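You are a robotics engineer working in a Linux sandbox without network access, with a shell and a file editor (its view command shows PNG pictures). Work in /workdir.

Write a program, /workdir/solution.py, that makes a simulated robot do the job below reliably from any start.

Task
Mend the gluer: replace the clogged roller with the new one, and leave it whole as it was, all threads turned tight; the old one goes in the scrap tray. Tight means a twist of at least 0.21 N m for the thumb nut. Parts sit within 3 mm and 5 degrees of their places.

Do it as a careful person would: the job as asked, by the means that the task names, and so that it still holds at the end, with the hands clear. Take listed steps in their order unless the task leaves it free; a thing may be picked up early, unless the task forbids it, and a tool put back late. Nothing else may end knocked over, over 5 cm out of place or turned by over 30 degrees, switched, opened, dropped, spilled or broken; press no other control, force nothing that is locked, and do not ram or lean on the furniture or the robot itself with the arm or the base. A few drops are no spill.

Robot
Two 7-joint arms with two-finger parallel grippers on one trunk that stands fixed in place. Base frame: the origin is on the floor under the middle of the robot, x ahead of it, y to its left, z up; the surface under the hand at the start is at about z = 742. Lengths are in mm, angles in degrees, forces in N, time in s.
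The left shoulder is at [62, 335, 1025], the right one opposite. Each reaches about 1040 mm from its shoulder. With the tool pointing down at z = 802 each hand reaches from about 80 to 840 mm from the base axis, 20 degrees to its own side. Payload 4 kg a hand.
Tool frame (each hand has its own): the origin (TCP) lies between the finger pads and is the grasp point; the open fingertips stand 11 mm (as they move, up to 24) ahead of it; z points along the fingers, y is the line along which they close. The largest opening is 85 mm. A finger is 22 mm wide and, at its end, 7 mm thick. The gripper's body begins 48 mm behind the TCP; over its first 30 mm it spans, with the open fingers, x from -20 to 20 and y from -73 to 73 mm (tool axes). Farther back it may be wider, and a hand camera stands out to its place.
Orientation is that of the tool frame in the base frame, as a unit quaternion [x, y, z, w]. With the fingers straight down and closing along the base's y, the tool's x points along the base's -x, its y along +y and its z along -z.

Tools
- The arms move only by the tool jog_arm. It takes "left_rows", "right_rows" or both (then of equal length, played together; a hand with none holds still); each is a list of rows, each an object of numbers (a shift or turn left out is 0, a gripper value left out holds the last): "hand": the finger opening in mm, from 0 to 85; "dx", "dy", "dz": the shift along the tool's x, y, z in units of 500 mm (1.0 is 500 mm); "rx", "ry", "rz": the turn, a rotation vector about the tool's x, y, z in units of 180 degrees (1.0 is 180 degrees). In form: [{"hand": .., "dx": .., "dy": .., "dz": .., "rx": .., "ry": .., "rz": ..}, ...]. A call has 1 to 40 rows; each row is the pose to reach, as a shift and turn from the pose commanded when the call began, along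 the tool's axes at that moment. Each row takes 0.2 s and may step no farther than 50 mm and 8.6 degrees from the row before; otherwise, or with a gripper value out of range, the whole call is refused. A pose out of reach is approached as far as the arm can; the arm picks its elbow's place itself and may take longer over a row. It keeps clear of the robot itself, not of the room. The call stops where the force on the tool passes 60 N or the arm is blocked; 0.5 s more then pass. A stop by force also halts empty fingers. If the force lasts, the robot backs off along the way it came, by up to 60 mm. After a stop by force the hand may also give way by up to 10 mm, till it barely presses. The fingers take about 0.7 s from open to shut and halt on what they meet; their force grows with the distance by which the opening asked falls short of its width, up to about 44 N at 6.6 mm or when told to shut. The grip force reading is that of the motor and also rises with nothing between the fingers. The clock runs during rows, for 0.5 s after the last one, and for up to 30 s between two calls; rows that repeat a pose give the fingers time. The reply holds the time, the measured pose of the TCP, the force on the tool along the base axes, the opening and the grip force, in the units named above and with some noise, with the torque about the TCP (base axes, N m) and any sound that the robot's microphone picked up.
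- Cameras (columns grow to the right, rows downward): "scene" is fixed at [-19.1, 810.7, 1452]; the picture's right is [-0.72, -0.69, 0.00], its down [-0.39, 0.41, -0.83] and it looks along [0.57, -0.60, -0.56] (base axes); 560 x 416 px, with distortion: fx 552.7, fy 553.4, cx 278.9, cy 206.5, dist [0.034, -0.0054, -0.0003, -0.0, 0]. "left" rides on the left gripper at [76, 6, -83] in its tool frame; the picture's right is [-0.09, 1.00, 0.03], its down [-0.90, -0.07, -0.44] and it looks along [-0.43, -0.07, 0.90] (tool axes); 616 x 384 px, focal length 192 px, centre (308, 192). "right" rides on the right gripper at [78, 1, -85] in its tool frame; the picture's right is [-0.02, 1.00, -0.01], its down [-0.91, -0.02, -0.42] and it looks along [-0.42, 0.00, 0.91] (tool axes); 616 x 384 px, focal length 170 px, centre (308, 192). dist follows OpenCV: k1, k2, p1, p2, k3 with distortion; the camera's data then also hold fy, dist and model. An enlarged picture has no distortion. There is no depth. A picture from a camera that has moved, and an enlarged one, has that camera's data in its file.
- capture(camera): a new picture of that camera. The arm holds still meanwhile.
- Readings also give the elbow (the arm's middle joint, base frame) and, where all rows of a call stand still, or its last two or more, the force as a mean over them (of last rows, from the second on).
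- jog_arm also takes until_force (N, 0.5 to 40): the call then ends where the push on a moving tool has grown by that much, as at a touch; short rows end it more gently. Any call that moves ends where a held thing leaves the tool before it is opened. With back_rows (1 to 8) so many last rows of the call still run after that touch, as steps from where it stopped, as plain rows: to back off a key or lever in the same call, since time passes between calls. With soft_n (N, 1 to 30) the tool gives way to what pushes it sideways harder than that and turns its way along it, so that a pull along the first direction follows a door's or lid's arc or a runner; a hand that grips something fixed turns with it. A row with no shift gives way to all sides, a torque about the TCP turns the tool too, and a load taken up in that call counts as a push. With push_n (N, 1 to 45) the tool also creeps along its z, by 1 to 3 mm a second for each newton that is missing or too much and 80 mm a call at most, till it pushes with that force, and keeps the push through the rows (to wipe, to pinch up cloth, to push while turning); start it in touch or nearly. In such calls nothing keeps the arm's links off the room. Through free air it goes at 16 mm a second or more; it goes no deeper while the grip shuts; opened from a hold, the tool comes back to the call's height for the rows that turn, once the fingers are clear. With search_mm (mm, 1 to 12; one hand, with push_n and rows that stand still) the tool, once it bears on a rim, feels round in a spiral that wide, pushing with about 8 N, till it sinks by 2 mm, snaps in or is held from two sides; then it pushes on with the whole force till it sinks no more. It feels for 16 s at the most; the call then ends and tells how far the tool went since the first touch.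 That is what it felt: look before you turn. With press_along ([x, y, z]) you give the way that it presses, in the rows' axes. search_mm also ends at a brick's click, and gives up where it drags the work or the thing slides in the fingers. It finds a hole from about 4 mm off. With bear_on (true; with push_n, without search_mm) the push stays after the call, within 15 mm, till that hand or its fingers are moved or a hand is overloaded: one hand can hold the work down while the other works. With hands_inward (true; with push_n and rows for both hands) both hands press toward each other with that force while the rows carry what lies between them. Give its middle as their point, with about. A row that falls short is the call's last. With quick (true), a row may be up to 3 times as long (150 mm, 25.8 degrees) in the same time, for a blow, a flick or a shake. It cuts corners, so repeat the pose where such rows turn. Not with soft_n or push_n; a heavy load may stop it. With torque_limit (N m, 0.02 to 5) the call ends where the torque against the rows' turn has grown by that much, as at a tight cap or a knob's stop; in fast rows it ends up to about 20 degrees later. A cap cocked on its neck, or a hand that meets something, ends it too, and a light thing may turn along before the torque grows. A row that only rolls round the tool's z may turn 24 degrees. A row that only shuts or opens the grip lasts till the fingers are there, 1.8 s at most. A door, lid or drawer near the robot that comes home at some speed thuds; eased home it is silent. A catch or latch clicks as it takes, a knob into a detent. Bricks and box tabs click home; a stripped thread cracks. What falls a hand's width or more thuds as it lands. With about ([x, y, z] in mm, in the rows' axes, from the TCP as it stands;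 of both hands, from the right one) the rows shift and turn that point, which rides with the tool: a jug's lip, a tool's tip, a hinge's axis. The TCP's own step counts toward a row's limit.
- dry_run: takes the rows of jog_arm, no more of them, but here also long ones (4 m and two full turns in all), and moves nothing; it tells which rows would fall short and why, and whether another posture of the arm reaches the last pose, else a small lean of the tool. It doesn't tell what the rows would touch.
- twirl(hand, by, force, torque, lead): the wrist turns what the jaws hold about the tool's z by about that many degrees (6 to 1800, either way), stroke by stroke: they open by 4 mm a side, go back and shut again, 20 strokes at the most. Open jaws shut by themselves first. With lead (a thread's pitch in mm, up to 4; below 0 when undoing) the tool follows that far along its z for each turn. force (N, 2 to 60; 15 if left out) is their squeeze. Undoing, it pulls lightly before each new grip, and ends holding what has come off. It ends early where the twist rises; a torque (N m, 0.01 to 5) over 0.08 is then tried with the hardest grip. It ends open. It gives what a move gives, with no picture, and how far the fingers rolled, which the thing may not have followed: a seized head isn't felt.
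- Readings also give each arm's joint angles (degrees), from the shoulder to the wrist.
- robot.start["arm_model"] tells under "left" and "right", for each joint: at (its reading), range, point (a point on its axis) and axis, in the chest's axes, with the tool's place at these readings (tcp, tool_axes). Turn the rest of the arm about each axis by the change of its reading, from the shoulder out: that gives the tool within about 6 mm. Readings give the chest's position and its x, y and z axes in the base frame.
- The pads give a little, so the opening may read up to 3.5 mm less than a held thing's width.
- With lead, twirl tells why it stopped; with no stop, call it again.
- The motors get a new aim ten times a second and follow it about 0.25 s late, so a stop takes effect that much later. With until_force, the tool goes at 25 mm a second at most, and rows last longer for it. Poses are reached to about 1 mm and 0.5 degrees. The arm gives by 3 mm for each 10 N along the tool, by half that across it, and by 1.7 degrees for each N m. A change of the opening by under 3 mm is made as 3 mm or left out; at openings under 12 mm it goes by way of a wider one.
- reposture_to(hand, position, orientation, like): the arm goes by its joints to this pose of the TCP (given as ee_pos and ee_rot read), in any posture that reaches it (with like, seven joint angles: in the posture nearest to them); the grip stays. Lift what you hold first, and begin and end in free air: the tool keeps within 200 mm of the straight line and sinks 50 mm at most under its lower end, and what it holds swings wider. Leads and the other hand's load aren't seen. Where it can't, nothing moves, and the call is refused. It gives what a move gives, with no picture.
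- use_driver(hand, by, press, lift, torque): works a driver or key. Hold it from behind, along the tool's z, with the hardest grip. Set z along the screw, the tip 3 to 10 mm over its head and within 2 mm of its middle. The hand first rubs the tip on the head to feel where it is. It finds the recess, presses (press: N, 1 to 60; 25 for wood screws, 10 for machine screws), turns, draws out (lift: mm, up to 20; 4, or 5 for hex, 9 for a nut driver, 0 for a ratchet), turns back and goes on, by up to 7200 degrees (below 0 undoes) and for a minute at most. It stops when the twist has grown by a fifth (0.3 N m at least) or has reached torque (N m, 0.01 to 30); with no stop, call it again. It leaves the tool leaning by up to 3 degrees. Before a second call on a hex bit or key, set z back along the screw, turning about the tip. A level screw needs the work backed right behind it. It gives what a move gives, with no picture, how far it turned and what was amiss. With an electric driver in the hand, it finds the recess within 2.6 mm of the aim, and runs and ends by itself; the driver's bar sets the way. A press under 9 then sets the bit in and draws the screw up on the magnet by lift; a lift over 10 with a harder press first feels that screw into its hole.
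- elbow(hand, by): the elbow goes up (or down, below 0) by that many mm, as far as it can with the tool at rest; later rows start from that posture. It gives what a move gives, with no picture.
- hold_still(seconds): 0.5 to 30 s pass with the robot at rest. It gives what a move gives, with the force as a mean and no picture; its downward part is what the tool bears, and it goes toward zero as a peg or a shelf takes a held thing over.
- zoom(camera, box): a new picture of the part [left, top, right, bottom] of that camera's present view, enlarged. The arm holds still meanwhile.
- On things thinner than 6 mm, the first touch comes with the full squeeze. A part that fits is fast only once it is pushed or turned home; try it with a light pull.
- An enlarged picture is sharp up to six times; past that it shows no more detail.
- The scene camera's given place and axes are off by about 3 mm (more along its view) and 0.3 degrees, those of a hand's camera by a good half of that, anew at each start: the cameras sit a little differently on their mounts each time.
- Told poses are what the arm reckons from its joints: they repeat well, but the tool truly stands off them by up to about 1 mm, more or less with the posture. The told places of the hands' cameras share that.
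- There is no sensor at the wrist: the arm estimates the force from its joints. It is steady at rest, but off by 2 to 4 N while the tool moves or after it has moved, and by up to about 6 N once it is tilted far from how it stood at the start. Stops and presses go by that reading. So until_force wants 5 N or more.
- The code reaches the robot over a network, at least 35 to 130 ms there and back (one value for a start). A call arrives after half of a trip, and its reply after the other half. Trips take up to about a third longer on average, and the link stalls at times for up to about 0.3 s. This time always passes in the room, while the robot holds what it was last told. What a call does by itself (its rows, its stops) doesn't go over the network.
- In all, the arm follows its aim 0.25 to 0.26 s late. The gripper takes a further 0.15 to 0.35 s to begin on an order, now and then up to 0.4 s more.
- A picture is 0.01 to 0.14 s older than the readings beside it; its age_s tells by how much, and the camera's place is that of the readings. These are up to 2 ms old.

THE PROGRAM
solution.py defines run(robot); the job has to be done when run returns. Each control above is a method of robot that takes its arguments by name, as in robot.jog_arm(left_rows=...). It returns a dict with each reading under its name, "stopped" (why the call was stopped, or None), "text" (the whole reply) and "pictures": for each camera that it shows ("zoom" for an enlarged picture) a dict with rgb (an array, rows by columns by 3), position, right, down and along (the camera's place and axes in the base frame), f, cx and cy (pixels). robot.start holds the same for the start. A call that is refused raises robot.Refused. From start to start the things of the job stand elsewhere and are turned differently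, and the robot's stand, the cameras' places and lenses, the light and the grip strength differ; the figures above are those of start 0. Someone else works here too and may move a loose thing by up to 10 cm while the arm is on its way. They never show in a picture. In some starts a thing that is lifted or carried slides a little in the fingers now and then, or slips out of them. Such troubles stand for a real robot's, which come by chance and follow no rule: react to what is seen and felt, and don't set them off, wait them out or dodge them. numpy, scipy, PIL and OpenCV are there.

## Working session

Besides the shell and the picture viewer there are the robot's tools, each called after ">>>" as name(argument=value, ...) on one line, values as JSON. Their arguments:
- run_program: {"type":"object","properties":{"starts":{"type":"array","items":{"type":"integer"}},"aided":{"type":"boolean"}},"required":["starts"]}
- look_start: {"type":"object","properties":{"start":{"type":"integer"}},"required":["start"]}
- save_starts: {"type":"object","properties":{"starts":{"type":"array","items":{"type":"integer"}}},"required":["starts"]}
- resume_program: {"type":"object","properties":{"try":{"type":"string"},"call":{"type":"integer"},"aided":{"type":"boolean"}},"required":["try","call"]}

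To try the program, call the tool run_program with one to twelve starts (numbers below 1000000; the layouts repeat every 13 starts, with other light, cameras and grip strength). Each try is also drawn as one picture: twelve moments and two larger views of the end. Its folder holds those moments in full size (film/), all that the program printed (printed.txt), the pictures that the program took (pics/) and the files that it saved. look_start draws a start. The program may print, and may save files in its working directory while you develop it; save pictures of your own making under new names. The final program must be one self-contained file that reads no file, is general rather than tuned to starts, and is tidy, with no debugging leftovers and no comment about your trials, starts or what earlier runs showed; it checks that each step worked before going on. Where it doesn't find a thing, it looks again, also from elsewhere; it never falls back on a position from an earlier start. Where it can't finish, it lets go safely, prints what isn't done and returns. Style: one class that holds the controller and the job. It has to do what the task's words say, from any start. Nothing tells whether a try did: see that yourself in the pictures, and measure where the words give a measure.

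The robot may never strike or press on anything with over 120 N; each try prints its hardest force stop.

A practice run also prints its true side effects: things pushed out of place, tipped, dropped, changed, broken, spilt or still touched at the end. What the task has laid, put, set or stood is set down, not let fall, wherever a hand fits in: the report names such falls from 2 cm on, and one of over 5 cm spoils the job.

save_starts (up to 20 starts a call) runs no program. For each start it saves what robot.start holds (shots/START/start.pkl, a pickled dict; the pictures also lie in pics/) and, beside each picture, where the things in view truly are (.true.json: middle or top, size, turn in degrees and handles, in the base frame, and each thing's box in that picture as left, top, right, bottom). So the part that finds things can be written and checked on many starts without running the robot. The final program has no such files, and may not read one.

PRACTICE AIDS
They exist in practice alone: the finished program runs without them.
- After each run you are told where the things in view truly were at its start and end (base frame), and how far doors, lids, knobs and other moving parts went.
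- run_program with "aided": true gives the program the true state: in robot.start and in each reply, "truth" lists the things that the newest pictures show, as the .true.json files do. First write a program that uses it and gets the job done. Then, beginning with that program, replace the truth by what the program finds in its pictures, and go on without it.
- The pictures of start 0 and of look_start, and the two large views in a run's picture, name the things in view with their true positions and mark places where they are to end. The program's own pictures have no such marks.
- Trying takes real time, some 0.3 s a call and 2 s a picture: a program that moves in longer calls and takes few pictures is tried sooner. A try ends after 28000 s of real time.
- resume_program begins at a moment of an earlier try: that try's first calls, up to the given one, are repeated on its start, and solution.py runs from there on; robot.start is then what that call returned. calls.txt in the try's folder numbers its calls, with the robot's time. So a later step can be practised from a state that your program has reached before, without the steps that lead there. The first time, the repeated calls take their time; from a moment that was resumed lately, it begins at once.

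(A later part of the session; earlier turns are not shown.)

View /workdir/runs/013_start0/film.png

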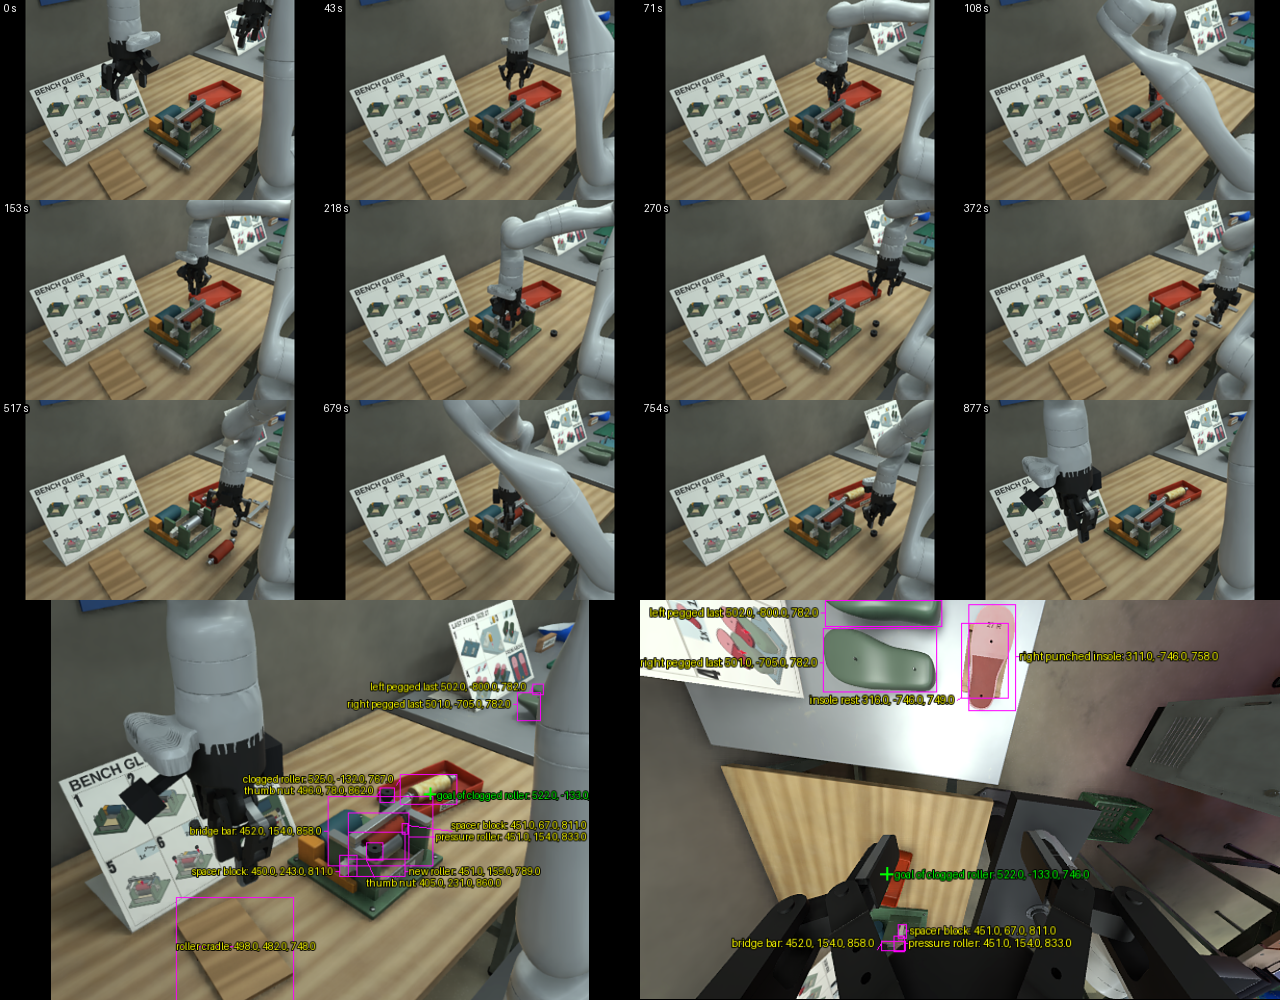

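```bash
cd /workdir && awk '$1>=383 && $1<=446' runs/013_start0/raw.txt | grep -v "set_opening<release" | sed 's/jog_arm //; s/  */ /g' | cut -c1-260
```

```text
383 609.2 l glide<lower<insert 11 [406. 231.8 889.7][-0.1 -0.3 0.2] F [0.4 0.7 3.2] M [-0.37 0.15 0.16] w 26.5 44.0 j [ 47 22 40 118 -19 46 5] stopped in row 5 (left hand): the force on the tool changed by as much as was asked; the commanded pose now lies on t
384 613.4 l screw_down<insert<bring 18 [405.8 231.5 886. ][-0. -0.3 0.2] F [1.2 0.2 3.1] M [0.04 0.23 0.18] w 26.5 44.1 j [ 18 20 4 116 -2 44 123] 
386 618.5 l twist<regrip<screw_down 10 [405. 231.2 884.2][-136. -0.4 0.1] F [ 1.2 -0.2 0.4] M [-0.07 0.13 0.03] w 40.0 0.1 j [ 69 56 97 118 -57 81 -53] 
387 619.8 l settle<regrip<screw_down 4 [405.2 231.1 884.1][102.3 0.5 0.1] F [ 2. -0.6 1.3] M [-0.11 0.37 0.15] w 40.0 0.0 j [ 69 56 97 118 -57 81 -54] 
388 621.4 l set_opening<clamp<regrip 1 [405.8 231.5 885.8][102.3 0.1 0.3] F [ 1. -1. 1.6] M [-0.04 0.3 0.17] w 26.0 43.6 j [ 69 56 97 118 -57 81 -54] 
389 625.2 l twist<screw_down<insert 10 [405.7 231.5 885.9][102.3 0.1 0.3] F [ 1.9 -2.6 0.1] M [-0.23 0.19 0.09] w 26.0 43.8 j [-31 39 -70 115 44 58 75] 
391 630.9 l twist<regrip<screw_down 10 [405.6 231.7 884.7][-136. -0.2 0.3] F [ 0.8 -0.7 0.7] M [ 0.02 0.17 -0.11] w 40.0 0.0 j [ 69 57 98 118 -57 81 -54] 
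392 632.2 l set_opening<clamp<regrip 1 [404.6 232.3 885. ][103.1 -0. 0.2] F [3.1 0.3 1.4] M [-0.03 0.04 -0.14] w 26.0 43.3 j [ 69 57 98 118 -57 81 -54] 
393 633.5 l twist<screw_down<insert 10 [405.1 232.4 885.4][103.1 0.1 -0.1] F [1. 0.5 0. ] M [-0.25 0.19 0.11] w 26.0 44.0 j [ 65 34 72 118 -40 57 -31] stopped in row 3 (left hand): the torque grew by the amount asked; the commanded pose is now the measured one
395 635.6 l twist<regrip<screw_down 2 [405.8 232.2 885. ][59. -0.1 0.2] F [ 3.7 -1.4 -0.9] M [0.09 0.66 0.19] w 40.7 0.0 j [ 53 25 49 117 -25 49 -17] 
396 637.0 l set_opening<clamp<regrip 1 [406. 231.7 884.9][28.2 0.2 0.5] F [ 4.2 -3.7 0.9] M [0.04 0.58 0.19] w 26.0 44.2 j [ 53 25 50 117 -25 49 -17] 
397 643.8 l twist<tighten<screw_down 31 [405.9 231.7 885.1][28.1 0.1 0.4] F [ 0.7 -3.8 -1.1] M [-0.29 0.22 0.26] w 26.0 43.6 j [ 35 20 25 117 -12 44 58] 
399 648.1 l twist<regrip<screw_down 7 [405.7 231.4 884.6][-61.8 0.1 0.4] F [1.6 0. 1.7] M [-0.17 0.49 0.22] w 40.7 0.1 j [ 70 54 95 118 -55 77 -57] 
400 649.3 l set_opening<clamp<regrip 1 [405.8 232. 885.6][102.3 -0.4 -0.1] F [ 0.2 -1. 1.7] M [-0.16 0.6 0.15] w 26.7 43.7 j [ 70 53 94 118 -55 77 -56] 
401 653.7 l twist<screw_down<insert 10 [405.5 232.1 885.3][101.8 -0.4 0. ] F [-0.4 -1.9 0.1] M [-0.71 0.44 0.05] w 26.7 44.0 j [-32 42 -74 115 48 61 71] 
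403 659.2 l twist<regrip<screw_down 10 [405.2 231.2 884.4][-136.6 0.3 0.2] F [ 1.7 1.9 -0.5] M [-0.39 0.4 0.16] w 40.5 0.1 j [ 70 54 94 118 -55 77 -57] 
404 660.5 l set_opening<clamp<regrip 1 [405.7 231.9 885. ][102.7 -0.4 0. ] F [0.9 1.3 0.7] M [-0.35 0.45 0.18] w 26.7 43.9 j [ 70 54 94 118 -55 77 -57] 
405 663.8 l twist<screw_down<insert 10 [405.2 232.1 884.9][102.7 -0.4 0. ] F [-4.3 -2.6 -0.5] M [-0.29 0.01 0.09] w 26.7 43.8 j [-32 42 -74 115 48 61 71] 
407 669.1 l twist<regrip<screw_down 10 [405.3 230.9 884. ][-136.4 -0. 0.4] F [1. 0.8 0.6] M [-0.24 0.21 0.32] w 40.5 0.1 j [ 70 54 95 118 -56 77 -57] 
408 670.5 l settle<regrip<screw_down 4 [406.3 231.7 884.2][103.4 -0.1 -0.3] F [2.1 0.6 0.1] M [-0.24 0.47 0.25] w 40.5 0.1 j [ 69 54 94 118 -55 77 -57] 
409 671.8 l settle<regrip<screw_down 4 [404.6 232.1 882.9][103.3 -0.4 0.4] F [ 2.2 -0.3 1.5] M [-0.2 0.54 0.17] w 40.5 0.2 j [ 69 54 94 118 -56 77 -57] 
410 673.0 l set_opening<clamp<regrip 1 [406. 231.8 883.1][103.2 0.1 0.2] F [ 0. -1.1 1.3] M [-0.15 0.62 0.14] w 26.7 44.5 j [ 69 54 94 118 -55 77 -57] 
411 676.8 l twist<screw_down<insert 10 [405.5 231.6 883.3][103.2 0.1 0.3] F [-3.6 -2.6 1. ] M [-0.21 0.12 0.18] w 26.7 43.8 j [-32 42 -74 115 48 61 70] 
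413 682.1 l twist<regrip<screw_down 10 [405.9 231.5 882.4][-135.3 -0. 0.1] F [1.9 0.6 0.7] M [-0.28 0.34 0.16] w 40.5 0.1 j [ 69 53 94 118 -56 76 -57] 
414 683.3 l set_opening<clamp<regrip 1 [406.2 231.3 883. ][103.1 0.2 -0.1] F [0. 0. 1.3] M [-0.4 0.3 0.11] w 26.7 43.5 j [ 69 53 94 119 -56 76 -57] 
415 686.6 l twist<screw_down<insert 10 [405.7 231.1 881.6][103.1 0.3 0. ] F [-1. -1.5 1.5] M [-0.16 0.33 0.06] w 26.7 44.2 j [-32 43 -74 115 48 61 70] 
417 691.2 l twist<regrip<screw_down 10 [406.1 231.9 881. ][-135. -0.1 0.2] F [ 0.4 -0.5 0.1] M [-0.01 0.21 0.06] w 40.5 0.0 j [ 69 53 94 119 -56 76 -56] 
418 692.4 l set_opening<clamp<regrip 1 [406. 231.1 881.5][102.8 0.4 -0.3] F [ 0.7 -0.5 0.5] M [-0.14 0.52 0.05] w 26.7 43.7 j [ 69 53 94 119 -56 76 -56] 
419 695.7 l twist<screw_down<insert 10 [405.5 231.2 881.3][102.2 0.4 -0. ] F [ 0.2 -2.3 1.3] M [-0.06 0.52 0.12] w 26.5 43.2 j [-32 43 -74 116 49 61 70] 
421 700.3 l twist<regrip<screw_down 10 [406.3 231.7 880.5][-135.7 0. 0.3] F [1.1 1.9 1.5] M [-0.37 0.04 0.13] w 40.5 0.0 j [ 69 53 94 119 -56 76 -56] 
422 701.7 l set_opening<clamp<regrip 1 [406.5 231.3 880.6][102.5 0.3 -0.4] F [0.5 0.5 1.6] M [-0.29 0.14 0.09] w 26.5 44.0 j [ 69 53 94 118 -56 76 -56] 
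423 706.1 l twist<screw_down<insert 10 [405.4 231.7 881.1][102.5 -0.1 0.1] F [-2.7 -1.2 1.7] M [-0.09 0.26 0.14] w 26.5 43.9 j [-32 43 -74 115 48 61 70] 
425 711.4 l twist<regrip<screw_down 10 [405.7 231.1 879.9][-136. -0.1 -0. ] F [1.3 0.7 0.5] M [-0.08 0.34 0.16] w 40.0 0.1 j [ 69 53 94 119 -56 76 -56] 
426 712.8 l settle<regrip<screw_down 4 [406.5 230.6 879.9][102.6 0.2 -0.1] F [ 0.3 -0.6 -0.6] M [0.19 0.15 0.11] w 40.0 0.0 j [ 69 53 94 119 -56 76 -56] 
427 714.1 l settle<regrip<screw_down 4 [404.9 232.9 880. ][102.6 -0.2 0.1] F [1.5 0.9 0.7] M [-0.04 0.28 0.13] w 40.0 0.0 j [ 69 53 94 119 -56 76 -56] 
428 715.5 l settle<regrip<screw_down 4 [405.1 231.4 879.2][102.7 0.2 -0.1] F [ 1.1 -0.4 0.9] M [0.01 0.17 0.05] w 40.0 0.2 j [ 69 53 94 119 -56 76 -56] 
429 716.9 l set_opening<clamp<regrip 1 [405.2 231.7 880.7][102.3 -0.2 -0. ] F [ 1.1 -0.4 1.1] M [0.02 0.14 0.05] w 26.5 43.6 j [ 69 53 94 119 -56 76 -56] 
430 719.7 l twist<screw_down<insert 10 [405.2 231.7 880.7][102.3 -0.1 -0.1] F [0.6 0. 1.1] M [-0.29 0.26 0.25] w 26.0 43.5 j [ 23 20 9 117 -4 43 7] stopped in row 6 (left hand): the torque grew by the amount asked; the commanded pose is now the measured one 
432 722.0 l twist<regrip<screw_down 2 [406. 231.3 879.9][-18.4 0.3 0.2] F [0.9 0.5 0.2] M [-0.13 0.18 0.21] w 40.0 0.0 j [ 49 24 44 118 -22 47 -20] 
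433 723.3 l set_opening<clamp<regrip 1 [405.9 230.8 880.1][28. -0.1 0.4] F [1.2 1.5 0.8] M [-0.05 0.26 0.27] w 26.7 43.7 j [ 49 24 44 118 -22 47 -20] 
434 730.1 l twist<tighten<screw_down 31 [405.7 231.2 880.1][27.9 -0. 0.6] F [ 0.7 0.1 -1.7] M [0.02 0.07 0.22] w 26.7 43.7 j [ 31 21 19 117 -9 44 56] 
436 734.0 l twist<regrip<screw_down 7 [405.7 231.4 879.8][-61.8 0.3 0.2] F [1.2 1.3 1.1] M [-0.2 0.26 0.03] w 40.5 0.0 j [ 69 57 96 118 -57 80 -54] 
437 735.4 l settle<regrip<screw_down 4 [406.5 230.9 880.4][101.9 -0.3 0.1] F [1.8 1.4 0.7] M [-0.08 0.3 0.05] w 40.5 0.1 j [ 69 56 96 119 -57 79 -53] 
438 736.9 l set_opening<clamp<regrip 1 [404.8 231.5 879.1][101.4 0.1 -0.1] F [3.3 0.8 0.6] M [0.11 0.15 0.07] w 26.0 44.0 j [ 69 56 96 119 -57 79 -53] 
439 738.0 l twist<screw_down<insert 10 [405.5 231.7 879.2][101.4 0.1 -0.2] F [2.1 2.3 1.3] M [-0.31 0.14 -0.36] w 26.0 43.9 j [ 69 47 87 119 -52 68 -42] stopped in row 2 (left hand): the torque grew by the amount asked; the commanded pose is now the measured o
441 740.4 l twist<regrip<screw_down 3 [405.2 232. 878.8][84.3 -0. -0.2] F [ 1. 0. -0.3] M [-0.09 0.19 0.08] w 40.0 0.0 j [ 51 25 47 118 -25 47 -17] 
442 741.6 l set_opening<clamp<regrip 1 [405.7 232.2 879.6][27.9 0.1 0. ] F [ 2.1 -0.7 1. ] M [-0.43 -0.09 0.09] w 26.5 43.8 j [ 51 25 47 118 -25 47 -17] 
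443 743.2 l twist<tighten<screw_down 31 [405.6 231.5 878.7][27.9 0.1 -0.1] F [1.2 1.9 2.3] M [-0.33 0.33 0.21] w 26.5 43.9 j [ 48 24 44 118 -23 46 -8] stopped in row 5 (left hand): the torque grew by the amount asked; the commanded pose is now the measured one
445 746.2 l glide<move<release 3 [406.3 231.9 878.7][17.6 0.1 -0.2] F [ 1.1 0.3 -0.6] M [-0.16 0.11 0.1 ] w 40.0 0.0 j [ 52 19 47 114 -17 55 -14] 
446 746.2 l zoom look<sight<confirm_seat [407.3 231.2 928.7][17.7 0. -0.2] F [ 1.1 0.3 -0.6] M [-0.16 0.11 0.1 ] w 40.0 0.0 j [ 52 19 47 114 -17 55 -14] 
```

```bash
cd /workdir && for s in 0 2 7; do echo start $s; grep -E "twist<(screw_down|tighten)" runs/013_start$s/raw.txt | sed 's/jog_arm //; s/  */ /g; s/ j \[.*\] / /; s/<insert//; s/<bring//' | cut -c1-200; done; grep -E "!!|===" runs/013_start2/log.txt
```

```text
start 0
389 625.2 l twist<screw_down 10 [405.7 231.5 885.9][102.3 0.1 0.3] F [ 1.9 -2.6 0.1] M [-0.23 0.19 0.09] w 26.0 43.8 
393 633.5 l twist<screw_down 10 [405.1 232.4 885.4][103.1 0.1 -0.1] F [1. 0.5 0. ] M [-0.25 0.19 0.11] w 26.0 44.0 stopped in row 3 (left hand): the torque grew by the amount asked; the commanded pose
397 643.8 l twist<tighten<screw_down 31 [405.9 231.7 885.1][28.1 0.1 0.4] F [ 0.7 -3.8 -1.1] M [-0.29 0.22 0.26] w 26.0 43.6 
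401 653.7 l twist<screw_down 10 [405.5 232.1 885.3][101.8 -0.4 0. ] F [-0.4 -1.9 0.1] M [-0.71 0.44 0.05] w 26.7 44.0 
405 663.8 l twist<screw_down 10 [405.2 232.1 884.9][102.7 -0.4 0. ] F [-4.3 -2.6 -0.5] M [-0.29 0.01 0.09] w 26.7 43.8 
411 676.8 l twist<screw_down 10 [405.5 231.6 883.3][103.2 0.1 0.3] F [-3.6 -2.6 1. ] M [-0.21 0.12 0.18] w 26.7 43.8 
415 686.6 l twist<screw_down 10 [405.7 231.1 881.6][103.1 0.3 0. ] F [-1. -1.5 1.5] M [-0.16 0.33 0.06] w 26.7 44.2 
419 695.7 l twist<screw_down 10 [405.5 231.2 881.3][102.2 0.4 -0. ] F [ 0.2 -2.3 1.3] M [-0.06 0.52 0.12] w 26.5 43.2 
423 706.1 l twist<screw_down 10 [405.4 231.7 881.1][102.5 -0.1 0.1] F [-2.7 -1.2 1.7] M [-0.09 0.26 0.14] w 26.5 43.9 
430 719.7 l twist<screw_down 10 [405.2 231.7 880.7][102.3 -0.1 -0.1] F [0.6 0. 1.1] M [-0.29 0.26 0.25] w 26.0 43.5 stopped in row 6 (left hand): the torque grew by the amount asked; the commanded pos
434 730.1 l twist<tighten<screw_down 31 [405.7 231.2 880.1][27.9 -0. 0.6] F [ 0.7 0.1 -1.7] M [0.02 0.07 0.22] w 26.7 43.7 
439 738.0 l twist<screw_down 10 [405.5 231.7 879.2][101.4 0.1 -0.2] F [2.1 2.3 1.3] M [-0.31 0.14 -0.36] w 26.0 43.9 stopped in row 2 (left hand): the torque grew by the amount asked; the commanded po
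443 743.2 l twist<tighten<screw_down 31 [405.6 231.5 878.7][27.9 0.1 -0.1] F [1.2 1.9 2.3] M [-0.33 0.33 0.21] w 26.5 43.9 stopped in row 5 (left hand): the torque grew by the amount asked; the comman
470 785.4 l twist<screw_down 10 [496.9 79. 886. ][88.5 -0.1 0.2] F [0.4 0.5 0.6] M [-0.34 0.01 0.06] w 26.7 44.0 stopped in row 8 (left hand): the torque grew by the amount asked; the commanded pose i
475 798.3 l twist<tighten<screw_down 31 [496.6 78.3 886.2][14.4 0.1 0.1] F [ 3.3 -1.2 0.3] M [-0.51 0.22 0.05] w 26.0 43.5 
481 810.7 l twist<screw_down 10 [497. 78.6 885.9][88.4 0.2 0.3] F [ 0.1 -1. -0.4] M [-0.12 0.3 0.19] w 26.7 44.2 
487 823.7 l twist<screw_down 10 [496.4 78.4 884.8][88.2 0. -0. ] F [-2.8 -1.5 1.5] M [ 0.09 -0.34 0.04] w 26.7 44.0 
493 836.5 l twist<screw_down 10 [496.4 78.6 883.6][88.8 0.2 -0. ] F [-0.3 -1.5 2.1] M [-0.26 -0.04 0.13] w 26.7 43.3 
497 847.1 l twist<screw_down 10 [496.7 79.7 883.1][88.2 0.1 0.1] F [-1.8 -1.7 0.4] M [-0.14 0.04 0.13] w 26.5 44.3 
503 860.1 l twist<screw_down 10 [496.7 78.3 882.4][88.2 0.1 0.4] F [ 1. -0.6 1.3] M [-0.05 0.25 0.35] w 26.5 43.7 stopped in row 5 (left hand): the torque grew by the amount asked; the commanded pose 
507 871.2 l twist<tighten<screw_down 31 [496.6 78.5 881.8][14.4 0.4 0.2] F [0.7 0.6 0.5] M [-0.1 0.23 0.24] w 26.7 43.7 stopped in row 24 (left hand): the torque grew by the amount asked; the commande
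start 2
436 737.0 r twist<screw_down 10 [480.6 -18. 883.9][155.8 -0.1 0.2] F [-4.4 -0.5 0.9] M [0.13 0.1 0.04] w 27.9 37.3 
442 751.2 r twist<screw_down 10 [480. -18. 882.6][156.2 0.1 -0. ] F [ 1.3 -1.4 0.7] M [0.02 0.16 0.13] w 27.9 37.9 
446 760.9 r twist<screw_down 10 [479.7 -17.9 881.6][155.6 -0. -0.1] F [ 1.4 -3.5 0.1] M [-0.05 -0.03 0.11] w 27.9 37.8 
450 771.0 r twist<screw_down 10 [479.8 -17.9 881.5][156.1 0.1 -0. ] F [-3.3 -3.6 1.5] M [0.08 0.08 0.04] w 27.9 37.3 
454 781.0 r twist<screw_down 10 [480.3 -18. 879.7][155.8 0. 0.2] F [-0.3 -3.2 1.3] M [0.03 0.01 0.04] w 27.9 37.8 
460 794.9 r twist<screw_down 10 [480.5 -18. 879.7][155.3 0.1 0.3] F [-4.6 -3.4 -0.3] M [0.16 0.08 0.03] w 27.9 38.0 
466 805.5 r twist<screw_down 10 [480.2 -18.1 878.4][155.8 0.1 0.1] F [-0.3 -0.5 1.8] M [ 0.05 -0.19 0.11] w 27.9 37.8 stopped in row 2 (right hand): the torque grew by the amount asked; the commanded 
470 817.6 r twist<tighten<screw_down 31 [480.1 -18.6 878.6][81.5 -0.1 0.4] F [-3.5 -1.2 1.4] M [ 0.27 0.13 -0.01] w 27.5 38.0 
474 827.0 r twist<screw_down 10 [480.7 -18.4 878.4][155.8 0.1 -0. ] F [-1.9 -0.1 1. ] M [ 0.38 -0.03 -0.06] w 27.9 37.4 
478 836.7 r twist<screw_down 10 [480.3 -18.2 877.5][155.5 -0.1 -0.1] F [1.3 1.8 1.1] M [-0.2 0.27 -0.05] w 27.2 37.7 stopped in row 7 (right hand): the torque grew by the amount asked; the commanded p
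482 844.0 r twist<tighten<screw_down 31 [479.9 -17.8 876.8][81.2 -0.2 -0.1] F [-0.3 1.3 2. ] M [ 0.04 -0.15 -0.15] w 27.2 38.0 stopped in row 8 (right hand): the torque grew by the amount asked; the c
510 888.3 r twist<screw_down 10 [ 573.3 -179.8 883.8][135.4 -0. 0.5] F [-0.4 -2.9 0.6] M [ 0.05 0.06 -0.07] w 27.5 37.8 
514 900.5 r twist<screw_down 10 [ 572.8 -179.8 883.1][135.7 -0.1 0.1] F [ 0.1 -0.8 -0.1] M [0.1 0.19 0.14] w 27.5 38.1 stopped in row 9 (right hand): the torque grew by the amount asked; the commanded
518 912.0 r twist<tighten<screw_down 31 [ 573.3 -180.1 882.1][61.6 -0.1 0.4] F [-1.1 1.7 1.3] M [ 0.2 0.32 -0.06] w 27.5 37.9 
522 924.6 r twist<screw_down 10 [ 573.8 -180.5 881.7][135.4 -0.1 0. ] F [-2.8 1.2 1.2] M [0.1 0.17 0.15] w 27.9 37.7 
526 935.0 r twist<screw_down 10 [ 573.3 -180.4 881.3][135.3 0.1 -0.1] F [-0.9 0.9 0.6] M [ 0.11 0.12 -0.02] w 27.9 37.9 
532 948.6 r twist<screw_down 10 [ 573.2 -180.3 880.8][135.3 0.2 -0.1] F [-0.7 -0.9 0.7] M [ 0.21 -0.05 0.08] w 27.5 37.5 
536 959.8 r twist<screw_down 10 [ 573.7 -180.3 879.8][135.4 0.3 -0.1] F [-3.5 -2. 1.3] M [ 0.34 0.09 -0.03] w 27.2 37.6 
540 969.8 r twist<screw_down 10 [ 573.5 -180.3 878.5][135.5 -0. -0.1] F [-1.1 -2.6 1.1] M [ 0.42 0.26 -0.07] w 27.2 37.7 
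544 981.9 r twist<screw_down 10 [ 573.5 -180.4 877.6][135.7 0.1 -0.1] F [0.2 0. 0.7] M [0.09 0.18 0.04] w 27.2 37.9 stopped in row 10 (right hand): the torque grew by the amount asked; the commanded p
548 988.8 r twist<tighten<screw_down 31 [ 572.9 -180.1 876.5][61.5 -0.4 -0.2] F [-0.5 1.2 1.4] M [0. 0.05 0.09] w 27.9 37.6 stopped in row 6 (right hand): the torque grew by the amount asked; the comm
start 7
425 727.5 l twist<screw_down 10 [468.7 504.3 904.4][141.5 -0.1 0.5] F [ 1. 2.4 -2.6] M [ 0.07 -0.17 -0.14] w 30.7 37.4 
432 743.1 l twist<screw_down 10 [468. 504.5 904.1][141.3 0.2 -0.1] F [ 1.1 -2.7 -2.1] M [-0.14 -0.15 -0.21] w 30.7 38.0 
436 752.2 l twist<screw_down 10 [468. 504.4 903.6][141.7 0.2 -0.1] F [-0.8 -2.8 -1.4] M [ 0.05 -0.3 -0.19] w 30.7 37.7 
440 762.4 l twist<screw_down 10 [468.3 504.2 902.5][141.5 0.1 -0.1] F [-0.1 -2.4 -0.4] M [ 0. -0.24 -0.08] w 30.4 37.4 
444 772.3 l twist<screw_down 10 [468.3 504.1 901.2][141.6 0. 0.1] F [-0.2 -0.1 0.2] M [-0.16 -0.11 -0.11] w 30.4 37.8 
448 782.4 l twist<screw_down 10 [468.3 504.2 900.9][141.7 0.2 -0.1] F [-1.6 2.8 -1.7] M [-0.01 -0.44 -0.23] w 30.4 37.8 
452 792.3 l twist<screw_down 10 [468.6 503.8 899.5][141.4 0. -0. ] F [-0.4 3.4 -0.7] M [-0.01 -0.33 -0.03] w 29.9 37.8 
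456 804.3 l twist<screw_down 10 [467.8 504.4 898.7][141.6 0. 0.1] F [ 0.8 -2.2 -0.5] M [ 0.1 -0.32 -0.09] w 29.6 38.1 
460 814.9 l twist<screw_down 10 [468.8 503.8 898.2][141.6 0.3 -0.1] F [-0.7 0.9 -0.2] M [ 0.15 -0.05 -0.03] w 29.6 37.8 
466 828.5 l twist<screw_down 10 [468.3 504.3 896. ][141.6 -0. -0.1] F [ 0.4 1.9 -1.1] M [-0.04 -0.37 -0.15] w 29.9 37.9 
470 836.3 l twist<screw_down 10 [468.7 503.8 895.1][141.5 0. -0.3] F [-1.1 -0.2 0.4] M [-0.33 -0.07 -0.52] w 29.9 37.7 stopped in row 3 (left hand): the torque grew by the amount asked; the commanded 
474 840.8 l twist<tighten<screw_down 31 [468.5 504.1 894.9][67.3 0. 0.4] F [-1.3 1.1 -1.5] M [-0.11 -0.3 -0.22] w 30.4 37.7 stopped in row 2 (left hand): the torque grew by the amount asked; the comma
498 879.0 l twist<screw_down 10 [550.6 317.7 904.5][116.5 -0.2 -0. ] F [-1.8 -2.2 -0.1] M [-0.23 -0.1 0.01] w 30.7 38.4 
502 889.5 l twist<screw_down 10 [550.4 318. 902.8][116.7 -0.1 0.1] F [ 1.8 -0.6 -1.5] M [-0.17 -0.32 -0.13] w 30.7 37.8 
506 900.3 l twist<screw_down 10 [550.8 317.3 903.1][116.8 -0.2 0.3] F [-3.4 0.3 -1.3] M [-0.54 -0.28 0. ] w 30.7 38.1 
510 912.5 l twist<screw_down 10 [550.4 318.1 902.4][116.4 -0.1 -0.1] F [-0.4 -2.9 -0.9] M [-0.28 -0.1 -0.1 ] w 30.4 37.5 
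514 925.2 l twist<screw_down 10 [550.7 317.2 901.2][116.8 -0.2 -0. ] F [-0.9 0.7 -3.8] M [-0.04 -0.19 -0.37] w 30.4 37.8 
518 936.1 l twist<screw_down 10 [550.8 317.2 900.2][116.8 -0.2 0.1] F [-0.8 1.9 -1. ] M [-0.31 -0.01 -0.09] w 30.4 38.1 stopped in row 9 (left hand): the torque grew by the amount asked; the commanded
522 948.0 l twist<tighten<screw_down 31 [550.5 317.1 899.6][42.9 -0.4 0.2] F [-0.3 1. -1.2] M [-0.11 -0.06 -0.1 ] w 30.4 37.8 
529 962.4 l twist<screw_down 10 [550.4 317.6 898.8][116.8 0.1 -0.1] F [-2.8 -2.6 -1.7] M [-0.21 -0.12 -0.15] w 29.9 37.9 
533 974.0 l twist<screw_down 10 [550.3 318.1 898.2][117.1 -0.1 -0.1] F [-3.5 -5.1 -1. ] M [ 0.09 -0.02 0.02] w 29.9 37.2 
537 985.7 l twist<screw_down 10 [550.7 317.3 897. ][116.7 0.1 -0.5] F [-2.1 -3.8 -1.7] M [ 0.08 -0.02 -0.17] w 29.6 38.3 
541 998.2 l twist<screw_down 10 [550. 318.2 896.1][116.7 0.2 -0.4] F [-1.7 -4.3 -1.5] M [ 0.24 0.46 -0.04] w 29.6 37.8 
545 1005.8 l twist<screw_down 10 [550.3 317.9 895.6][117.1 0.1 -0.5] F [-1.1 3.4 -1.4] M [-0.58 -0.01 -0.49] w 29.6 38.0 stopped in row 2 (left hand): the torque grew by the amount asked; the commande
549 1011.3 l twist<tighten<screw_down 31 [550.3 317.3 895.1][43.2 -0.3 -0.1] F [-1.4 1. -1.2] M [ 0.06 -0.06 -0.34] w 30.4 37.9 stopped in row 2 (left hand): the torque grew by the amount asked; the c
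[22 41] bring === right nut
[101 197] bring === left nut
[159 320] bring === bridge
[182 351] bring === pressure roller
[203 381] bring === right spacer
[224 410] bring === left spacer
[242 437] !! park the left spacer slipped out of the fingers
[264 464] bring === clogged roller
[286 499] bring === new roller
[311 543] bring === left spacer
[334 577] bring === right spacer
[358 615] bring === pressure roller
[369 631] !! insert the pressure roller slipped out of the fingers
[393 665] bring === bridge
[412 692] bring === left nut
[485 846] bring === right nut
```

```bash
cd /workdir && f() { sed 's/jog_arm //; s/  */ /g; s/ j \[.*\] / /; s/ M \[[^]]*\]//' | cut -c1-330; }; awk '($1>=230 && $1<=250) || ($1>=364 && $1<=376)' runs/013_start2/raw.txt | f; grep -A14 -E "!!" runs/013_start2/log.txt | cut -c1-150; sed -n '242p;369p' runs/013_start2/calls.txt | cut -c1-400
```

```text
230 419.5 r set_opening<take<bring 1 [529.6 9.1 872.8][-90.7 -0. 0.1] F [0.4 0.4 0. ] w 27.5 0.0 
231 420.9 r settle<take<bring 4 [529.3 9.2 872.6][-90.8 0. 0.2] F [1.1 0.4 0.9] w 27.5 0.1 
232 422.3 r settle<take<bring 4 [527.2 9.2 861.8][-90.3 -1.2 0.1] F [0.5 0.7 0.6] w 27.5 0.0 
233 423.8 r settle<take<bring 4 [527.8 10.6 861.7][-90.9 -1.2 0.1] F [ 0.3 -0.1 0.4] w 27.5 0.1 
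234 426.2 r glide<move<take 9 [527.4 9. 861.8][-90.3 -1.2 0.1] F [0.6 0.5 0.5] w 27.5 0.0 
235 427.4 r set_opening<clamp<take 1 [527.3 10. 820.6][-90.3 -1.2 0.1] F [0.6 0.4 0.6] w 13.9 37.6 
236 430.2 r glide<move<take 11 [527.5 9.8 821.3][-90.3 -1.2 0.1] F [-0.8 0.9 -0.6] w 13.9 37.7 
237 431.1 r glide<move<travel 1 [527. 9.9 872.9][-90.3 -1.2 0.1] F [-0.3 0.1 0.5] w 13.9 37.9 
238 434.0 r glide<move<travel 11 [527.1 9.9 908.2][-90.4 -1.2 0.1] F [-1. 0.3 -0.5] w 13.9 38.0 
239 435.1 r glide<move<travel 2 [ 490.2 -273.7 907.5][-1.1 0.5 0.2] F [0.6 0.1 2.1] w 13.9 37.8 
240 435.1 r zoom look<check_hold<park [ 489.6 -272.7 828.1][-0.7 -0.5 0.1] F [0.6 0.1 2.1] w 13.9 37.8 
241 435.1 r capture look<overview<park [ 490. -272.6 828.2][-0.6 -0.4 0. ] F [0.6 0.1 2.1] w 13.9 37.8 
242 436.6 r glide<move<park 3 [ 490.1 -272.6 828.3][-0.6 -0.4 0.1] F [ 1.6 -0.9 -0.2] w 0.0 30.3 stopped in row 3 (right hand): the held thing left the tool; the commanded pose is now the measured one 
243 438.6 r glide<move<travel 3 [ 490.3 -273.3 787.6][-0.7 -0.1 0.1] F [ 0.2 -0.1 0.6] w 85.3 0.0 
244 440.6 r glide<move<travel 7 [ 489.7 -273.3 902.1][-0.6 -0.2 0.3] F [0. 0. 0.9] w 85.3 0.1 
245 440.6 r capture look<overview<find [ 487.9 -233.6 1043.6][-52.9 -0.2 -0.2] F [0. 0. 0.9] w 85.3 0.1 
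246 440.6 r zoom look<sight<find [ 488.2 -233.8 1043.6][-52.8 -0.2 -0.2] F [0. 0. 0.9] w 85.3 0.1 
247 443.6 r glide<move<travel 8 [ 488.3 -233.9 1043.4][-52.7 -0.2 -0.2] F [ 0.2 -0.9 0.3] w 44.5 0.0 
248 444.7 r glide<move<travel 2 [ 453.5 -271. 902.1][8.4 0.1 0.1] F [-0.5 0.7 -0.5] w 44.5 0.0 
249 444.7 r zoom look<sight<take [ 453.6 -270.2 813.1][ 8.8 -0.3 0.3] F [-0.5 0.7 -0.5] w 44.5 0.0 
250 446.1 r set_opening<take<bring 1 [ 453.8 -270.2 813.1][ 8.9 -0.2 0.3] F [-0.5 0.7 -0.5] w 27.2 0.1 
364 622.6 r settle<take<bring 4 [367.5 -87.7 813.6][89. -0.2 -0.2] F [ 0.1 -0.7 2. ] w 57.5 0.1 
365 625.0 r glide<move<take 9 [368.2 -88.4 802.8][89.2 -0.2 -0.1] F [-0.5 -0.5 1.7] w 57.1 0.2 
366 626.7 r set_opening<clamp<take 1 [367.4 -89.2 762.1][89.2 0.1 0.4] F [-0.5 -0.3 1.9] w 43.2 37.4 
367 628.3 r glide<move<take 5 [367.9 -89.3 762.5][89.2 0.1 0.2] F [-1.1 -0.4 -2.9] w 43.2 37.7 
368 629.6 r glide<move<travel 3 [368. -89. 783.][89.2 0.1 0.2] F [-0.4 -0.8 -3.9] w 43.2 37.1 
369 630.7 r glide<move<travel 4 [366.7 -89.5 909.2][89.2 0.1 0.2] F [-1.4 -0.6 0.1] w 9.9 1.8 stopped in row 3 (right hand): the held thing left the tool; the commanded pose is now the measured one 
370 634.3 r glide<move<travel 15 [461.6 -94.9 909.1][89.2 0.2 -0. ] F [-0.8 -1.3 0. ] w 85.3 0.0 
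371 634.3 r capture look<overview<find [ 417.6 -70.2 1043.3][-29.8 0. 0.1] F [-0.8 -1.3 0. ] w 85.3 0.0 
372 634.3 r zoom look<sight<find [ 418.2 -70.4 1043.3][-29.6 -0. 0. ] F [-0.8 -1.3 0. ] w 85.3 0.0 
373 639.5 r glide<move<travel 16 [ 418.1 -70.5 1042.9][-29.5 -0. 0. ] F [ 0.5 -0.8 1.2] w 73.1 0.1 
374 640.7 r glide<move<travel 2 [406.7 -98.3 902.3][98.4 -0.3 0.1] F [ 0. -0.3 0. ] w 73.1 0.0 
375 640.7 r zoom look<sight<take [405.7 -98.9 819.5][97.9 0.2 0.1] F [ 0. -0.3 0. ] w 73.1 0.0 
376 642.4 r set_opening<take<bring 1 [406.1 -98.8 819.3][97.8 0.3 0. ] F [-0.6 0. 0.1] w 57.1 0.0 
[242 437] !! park the left spacer slipped out of the fingers
[242 437] find left spacer
[246 441]   fit23 sight left spacer reach 12 sup 0.67 d [-2.26 -0.55  0.13 -0.14  0.08 -1.46]
[246 441]   find -> [ 480.8 -266.9  745.7][-171.5    0.1   -0.1]
[246 441]   choose_grip -> right [ 453.8 -271.   763. ][ 8.5 -0.1  0.1] roll -0 strain 0 clash 67
[249 445]   fit24 sight left spacer reach 4 sup 0.84 d [ 0.05  0.24 -0.41  0.04 -0.39 -0.25]
[258 457]   fit25 check_hold left spacer reach 2 sup 0.52 d [ 0.55  0.27  0.29 -0.04  0.43  0.12]
[258 457]   fit26 check_hold left spacer reach 10 sup 0.80 d [ 0.24  0.23  3.41  0.04 -4.87  0.01]
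[262 462]   lower -> -0.52 miss [ 0.54 -0.85] F [-0.1 -0.4  0.2] at [ 112.3 -173.5   13. ][-90.  -0.   0.]
[264 464] bring === clogged roller
[264 464]   choose_grip -> right [527.3 -98.8 791.4][89.2 -0.  -0. ] roll 63 strain 2 clash 0
[268 472]   fit27 sight clogged roller reach 4 sup 0.73 d [ 0.19 -0.88 -0.31  0.    0.02  0.02]
[279 490]   fit28 check_hold clogged roller reach 2 sup 0.68 d [ 0.28  0.37 -0.06 -0.02  0.17 -0.09]
[279 490]   fit29 check_hold clogged roller reach 10 sup 0.51 d [ 0.94  0.45 -1.93 -0.01 -4.09 -0.27]
[280 490]   fit30 sight scrap tray reach 8 sup 0.93 d [ 0.29 -0.83 -0.1   0.    0.   -0.1 ]
--
[369 631] !! insert the pressure roller slipped out of the fingers
[369 631] find pressure roller
[372 634]   fit48 sight pressure roller reach 12 sup 0.63 d [ 0.22 -1.43 -0.26 -0.03 -0.06 -1.81]
[372 634]   find -> [406.2 -98.4 754.1][-81.8  -0.1  -0. ]
[372 634]   choose_grip -> right [406.2 -98.4 768.5][98.2  0.1  0. ] roll 64 strain 2 clash 0
[375 641]   fit49 sight pressure roller reach 4 sup 0.75 d [ 0.46 -0.04 -0.42  0.01 -0.04 -0.08]
[385 654]   fit50 check_hold pressure roller reach 2 sup 0.72 d [ 0.29  0.15 -0.18 -0.01  0.04  0.26]
[385 654]   fit51 check_hold pressure roller reach 10 sup 0.48 d [ 1.23 -0.02 -2.95  0.03 -4.41  0.51]
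[385 654]   fit52 gluer_in gluer reach 3 sup 0.73 d [-0.03 -0.79 -0.39 -0.01 -0.01  0.09]
[390 663]   lower -> -0.16 miss [-0.4  -0.32] F [ 1.1 -1.3 -1.8] at [-0.  -0.8 94.7][ 0.1 -0.  -0. ]
[393 665]   fit53 sight pressure roller reach 4 sup 0.74 d [-0.33  0.5  -0.32  0.   -0.18  0.01]
[393 665] bring === bridge
[393 665]   choose_grip -> right [ 418.3 -393.8  771.5][-0.7  0.2 -0.1] roll 9 strain 0 clash 1
[397 671]   fit54 sight bridge reach 4 sup 0.81 d [-0.5  -0.28 -0.22  0.09  0.43  0.16]
[406 684]   fit55 check_hold bridge reach 2 sup 0.75 d [-0.29  0.17  0.19 -0.42 -0.29  0.06]
242 436.6 s jog_arm
369 630.7 s jog_arm
```

```bash
cd /workdir && ls runs/013_start2 | grep -v "^f[0-9]" ; ls runs/013_start2/film; cat dev/x1.py dev/x2.py; grep -E "calibrate|choose_grip|lower" runs/013_start2/log.txt runs/013_start7/log.txt | cut -d: -f2- | cut -c1-140
```

```text
bare.png
cal_left.jpg
cal_left.pkl
cal_right.jpg
cal_right.pkl
calls.txt
film
film.png
log.txt
pics
printed.txt
raw.txt
solution.py
survey.pkl
00_0s.png
01_48s.png
02_85s.png
03_112s.png
04_163s.png
05_234s.png
06_331s.png
07_454s.png
08_623s.png
09_730s.png
10_861s.png
11_995s.png
def _mend(self):
    self.use(self.arms[0])
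    goal=tool_pose((450,200,960),-30)
    self.glide(goal)
    def say(t): 
        e=inverse(goal)@self.tool(); _say(t,e[:3,3],rotation_of(e),self.reading('moment'))
    say('arrive')
    for i in range(3): self.call('hold_still',seconds=0.5); say('hold')
    for i in range(3): self.call('hold_still',seconds=3); say('hold3')
    _say(self.state['text'])
    for ax,st in ((0,.25),(1,.25),(2,.25),(5,.2)):
        c=0
        for sg in [1]*5+[-1]*7+[1,-1,1,-1,2]:
            d=np.zeros(6); d[ax]=st*sg; c+=st*sg; self.jog([d]); say(f'ax{ax} cmd {c:.2f}')
    for k in range(2):
        for dz,n in ((30,6),(10,3),(3,2),(3,2),(-46,3)):
            self.jog([np.array([0,0,dz*(i+1)/n,0,0,0]) for i in range(n)]); say(f'dz {dz}')
            self.call('hold_still',seconds=0.7); say('   hold')
_M.mend=_mend
_M.mend=lambda self: self.survey()
_M.run=lambda self: self.mend()
[15 23]   calibrate [527.4 -98.8 733. ][-90.8   0.   -0. ] scale 1.0489 sup 0.73 
[15 23]   calibrate [527.3 -98.8 732.8][-90.8   0.   -0. ] scale 1.0495 sup 0.73 
[15 23]   calibrate [527.3 -98.8 733.1][-90.8   0.    0. ] scale 1.0495 sup 0.71 
[15 23]   calibrate [527.3 -98.8 732.7][-90.8   0.    0. ] scale 1.0496 sup 0.73 mount [ 0.03  2.46 -0.04] [ 0.11  0.01 -0.01]
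[22 41]   choose_grip -> right [ 573.8 -179.7  875.5][29.2 -0.   0. ] roll 13 strain 0 clash 0
[30 53]   calibrate [526.5 -98.8 731.8][-90.7   0.    0. ] scale 1.0023 sup 0.69 mount [3.57 1.43 0.08] [ 0.07 -0.05  0.03]
[99 195]   lower -> 0.28 miss [ 0.23 -0.08] F [ 0.2  0.1 -0.2] at [ 121.8 -133.4   10. ][90.  0. -0.]
[101 197]   choose_grip -> right [480.8 -17.9 875.5][29.2 -0.   0. ] roll -7 strain 0 clash 0
[157 317]   lower -> -0.09 miss [ 0.33 -0.05] F [-0.2  0.  -0.3] at [186.3 -92.5  10. ][90.  0. -0.]
[159 320]   choose_grip -> right [527.3 -98.8 877. ][89.2 -0.  -0. ] roll 63 strain 2 clash 0
[180 349]   lower -> -0.27 miss [ 0.86 -0.16] F [ 0.7  0.3 -2. ] at [ 296.4 -106.     0. ][-90.1  -0.    0. ]
[182 351]   choose_grip -> right [527.3 -98.8 836.9][89.2 -0.  -0. ] roll 63 strain 2 clash 0
[201 378]   lower -> -0.18 miss [0.11 0.09] F [ 0.5  0.7 -2.5] at [  -7.9 -160.1   21.7][-0. -0. -0.]
[203 381]   choose_grip -> right [ 525.9 -206.4  822.5][89.2 -0.  -0. ] roll 74 strain 2 clash 10
[222 407]   lower -> -0.57 miss [0.36 0.1 ] F [0.6 0.1 1. ] at [ 162.5 -182.8   13. ][-0. -0. -0.]
[224 410]   choose_grip -> right [528.8   8.8 822.5][-90.8   0.    0. ] roll -127 strain 8 clash 10
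[246 441]   choose_grip -> right [ 453.8 -271.   763. ][ 8.5 -0.1  0.1] roll -0 strain 0 clash 67
[262 462]   lower -> -0.52 miss [ 0.54 -0.85] F [-0.1 -0.4  0.2] at [ 112.3 -173.5   13. ][-90.  -0.   0.]
[264 464]   choose_grip -> right [527.3 -98.8 791.4][89.2 -0.  -0. ] roll 63 strain 2 clash 0
[283 496]   lower -> 1.36 miss [0.32 0.17] F [ 0.7  0.6 -2.2] at [297.7 109.5  24.9][18.4 -0.  -0. ]
[286 499]   choose_grip -> left [567.9 195.4 769.5][-111.9   -0.1   -0. ] roll -97 strain 3 clash 5
[308 540]   lower -> 0.95 miss [ 0.41 -0.2 ] F [-0.3 -1.7 -1.9] at [-0.3 -0.8 48.2][-0.   0.1 -0.1]
[311 543]   choose_grip -> left [ 325.6 -209.1  762.9][-1.2  0.1 -0. ] roll 63 strain 2 clash 4
[331 574]   lower -> -0.24 miss [0.32 0.09] F [-0.2 -1.8  1.2] at [-80.4  -0.3  72.2][180.   0.   0.]
[334 577]   choose_grip -> right [ 342.1 -286.   762.9][88.9 -0.1 -0.2] roll 80 strain 3 clash 4
[355 612]   lower -> -0.07 miss [0.58 0.15] F [-0.3 -0.5  1.6] at [80.4 -0.8 72.1][ 0.1  0.  -0. ]
[358 615]   choose_grip -> right [367.4 -88.7 763.5][89.1  0.1 -0.1] roll 51 strain 2 clash 0
[372 634]   choose_grip -> right [406.2 -98.4 768.5][98.2  0.1  0. ] roll 64 strain 2 clash 0
[390 663]   lower -> -0.16 miss [-0.4  -0.32] F [ 1.1 -1.3 -1.8] at [-0.  -0.8 94.7][ 0.1 -0.  -0. ]
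[393 665]   choose_grip -> right [ 418.3 -393.8  771.5][-0.7  0.2 -0.1] roll 9 strain 0 clash 1
[409 689]   lower -> 0.47 miss [-0.06 -0.01] F [-0.4 -0.8 -0.8] at [ -0.1  -0.6 105. ][ 0.1 -0.  -0. ]
[412 692]   choose_grip -> right [ 432.7 -283.8  761.9][-1.1  0.1 -0.1] roll -9 strain 0 clash 0
[430 720]   lower -> -1.17 miss [-0.23 -0.1 ] F [-1.   0.8  1.3] at [-80.3 -47.9 132. ][120.   -0.1  -0. ]
[485 846]   choose_grip -> right [ 392.5 -218.9  761.9][-0.8 -0.   0. ] roll -20 strain 1 clash 0
[504 872]   lower -> -0.70 miss [ 0.3  -0.54] F [-0.3 -0.2  0.3] at [ 80.3  47.4 132. ][90.1  0.1 -0. ]
[14 20]   calibrate [510.8 411.6 729.6][-97.2   0.   -0. ] scale 1.0903 sup 0.36 
[14 20]   calibrate [509.4 410.6 742.8][-96.9   0.   -0. ] scale 1.1431 sup 0.71 
[14 20]   calibrate [509.4 410.6 742.7][-96.9   0.    0. ] scale 1.1437 sup 0.71 
[14 20]   calibrate [509.4 410.4 742.6][-96.7   0.    0. ] scale 1.1420 sup 0.72 mount [-0.51 -0.77  0.04] [-0.1  -0.   -0.25]
[20 36]   choose_grip -> left [550.7 317.7 895.8][-6.7 -0.   0. ] roll -5 strain 0 clash 0
[106 206]   lower -> 0.39 miss [ 0.58 -0.56] F [0.9 0.1 0.3] at [ 168.7 -151.5   10.8][45.  0. -0.]
[108 208]   choose_grip -> left [468.2 503.2 895.8][-6.7 -0.   0. ] roll -29 strain 1 clash 0
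[180 347]   lower -> 0.78 miss [ 0.53 -0.21] F [0.7 0.5 0.4] at [200.9 -82.2  10.8][90.  0. -0.]
[182 350]   choose_grip -> left [509.4 410.4 897.5][83.3  0.  -0. ] roll 74 strain 2 clash 0
[201 377]   lower -> -0.24 miss [-0.32 -0.55] F [ 1.4  0.5 -3.8] at [ 349.6 -105.2    0. ][180.   0.   0.]
[203 379]   choose_grip -> left [509.4 410.4 853.5][83.3  0.  -0. ] roll 74 strain 2 clash 0
[223 411]   lower -> 0.42 miss [ 0.46 -0.39] F [-1.6  1.4 -3.5] at [  34.  -162.1   23.6][180.   0.   0.]
[225 413]   choose_grip -> left [495.8 294.2 838.2][83.3  0.  -0. ] roll 89 strain 3 clash 11
[245 443]   lower -> 0.25 miss [-0.02 -0.15] F [-0.9  1.6  0.6] at [194.8  12.7  14.1][-90.   0.   0.]
[247 446]   choose_grip -> left [523.  526.7 838.2][-96.7   0.    0. ] roll -119 strain 5 clash 11
[266 476]   lower -> 0.72 miss [ 0.68 -0.18] F [-0.8  1.5  0.4] at [-144.4 -142.7   14.1][-45.  -0.   0.]
[268 478]   choose_grip -> left [509.4 410.4 804.1][83.3  0.  -0. ] roll 74 strain 2 clash 0
[286 507]   lower -> 1.47 miss [-0.09 -0.04] F [ 0.   1.6 -6. ] at [308.1 111.7  27. ][-15.8   0.   -0. ]
[289 510]   choose_grip -> left [557.9 710.3 780.9][49.3 -0.   0. ] roll 12 strain 0 clash 11
[306 541]   lower -> 0.58 miss [0.22 0.07] F [ 0.   1.7 -6.8] at [-0.4  0.1 54.1][ 0.  -0.1  0. ]
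[309 543]   choose_grip -> left [361.8 551.9 773.4][38.3  0.1 -0.1] roll 3 strain 0 clash 5
[328 574]   lower -> -0.13 miss [ 0.33 -0.08] F [-0.4  1.6 -0.6] at [-88.5   0.6  79.1][179.9   0.1  -0. ]
[331 577]   choose_grip -> left [469.9 218.6 773.5][-6.5  0.2 -0.1] roll 9 strain 0 clash 1
[351 608]   lower -> -0.30 miss [0.16 0.08] F [-1.1  1.6 -1.6] at [87.9 -0.6 79.4][ 0.1  0.1 -0. ]
[354 610]   choose_grip -> left [344.9 395.  773.7][-96.6   0.    0.1] roll -108 strain 3 clash 5
[376 647]   lower -> 0.67 miss [0.34 0.28] F [-2.3  0.4 -5. ] at [  0.3  -0.2 103.5][0. 0. 0.]
[379 650]   choose_grip -> left [364.1  74.9 782.8][-96.6  -0.1   0. ] roll -56 strain 2 clash 2
[399 684]   lower -> 0.60 miss [0.02 0.93] F [-1.5  0.8 -3.6] at [  0.1  -0.1 114.8][0.1 0.  0. ]
[402 687]   choose_grip -> left [405.  220.2 772.2][-6.6  0.2 -0.1] roll 12 strain 1 clash 1
[420 714]   lower -> 1.25 miss [0.4 0.5] F [-0.4  1.7  0. ] at [-87.8 -52.1 143.6][120.   -0.1  -0.1]
[477 843]   choose_grip -> left [339.9 259.9 772.2][-21.8  -0.1   0.1] roll -7 strain 0 clash 2
[493 865]   lower -> 1.16 miss [0.21 0.11] F [-1.6  0.7 -1.5] at [ 87.6  51.6 143.7][60.1 -0.  -0. ]
```

```bash
cd /workdir && cat > solution.py <<'EOF'
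import numpy as np
from scipy.spatial.transform import Rotation as R
def run(robot):
    st=dict(robot.start); log=open('log.txt','w')
    def yaw(): 
        m=R.from_quat(st['left_ee_rot']).as_matrix(); return np.degrees(np.arctan2(m[1,0],m[0,0]))
    def say(t): print(t,'t %.1f yaw %.2f z %.1f'%(st['clock'],yaw(),st['left_ee_pos'][2]),'M',st['left_moment'],'F',st['left_force'],'w',st['left_grip_width'],'j7',st['left_joint angles'][6],(st['stopped'] or '')[:20],st.get('sound',''),file=log,flush=True)
    def jog(rows,**k): st.update(robot.jog_arm(left_rows=rows,**k))
    def twist(a,n,lead=1.25,hold=0,**k):
        jog([dict(rz=a*min(i+1,n)/n/180,dz=lead*a*min(i+1,n)/n/360/500) for i in range(n+hold)],**k)
    def still(s): st.update(robot.hold_still(seconds=s))
    say('start')
    for i in range(9):
        jog([dict(hand=40)]); say(' open')
        still(0.5); say(' still')
        still(1); say(' still')
        twist(-100,5,0); jog([dict(hand=0)]); say('grip')
        twist(100,6); say(' twisted')
        still(0.5); say(' still')
        still(1); say(' still')
        if i>6: still(3); say(' still3')
    print(st['text'],file=log)
EOF
```

```text
(no output)
```

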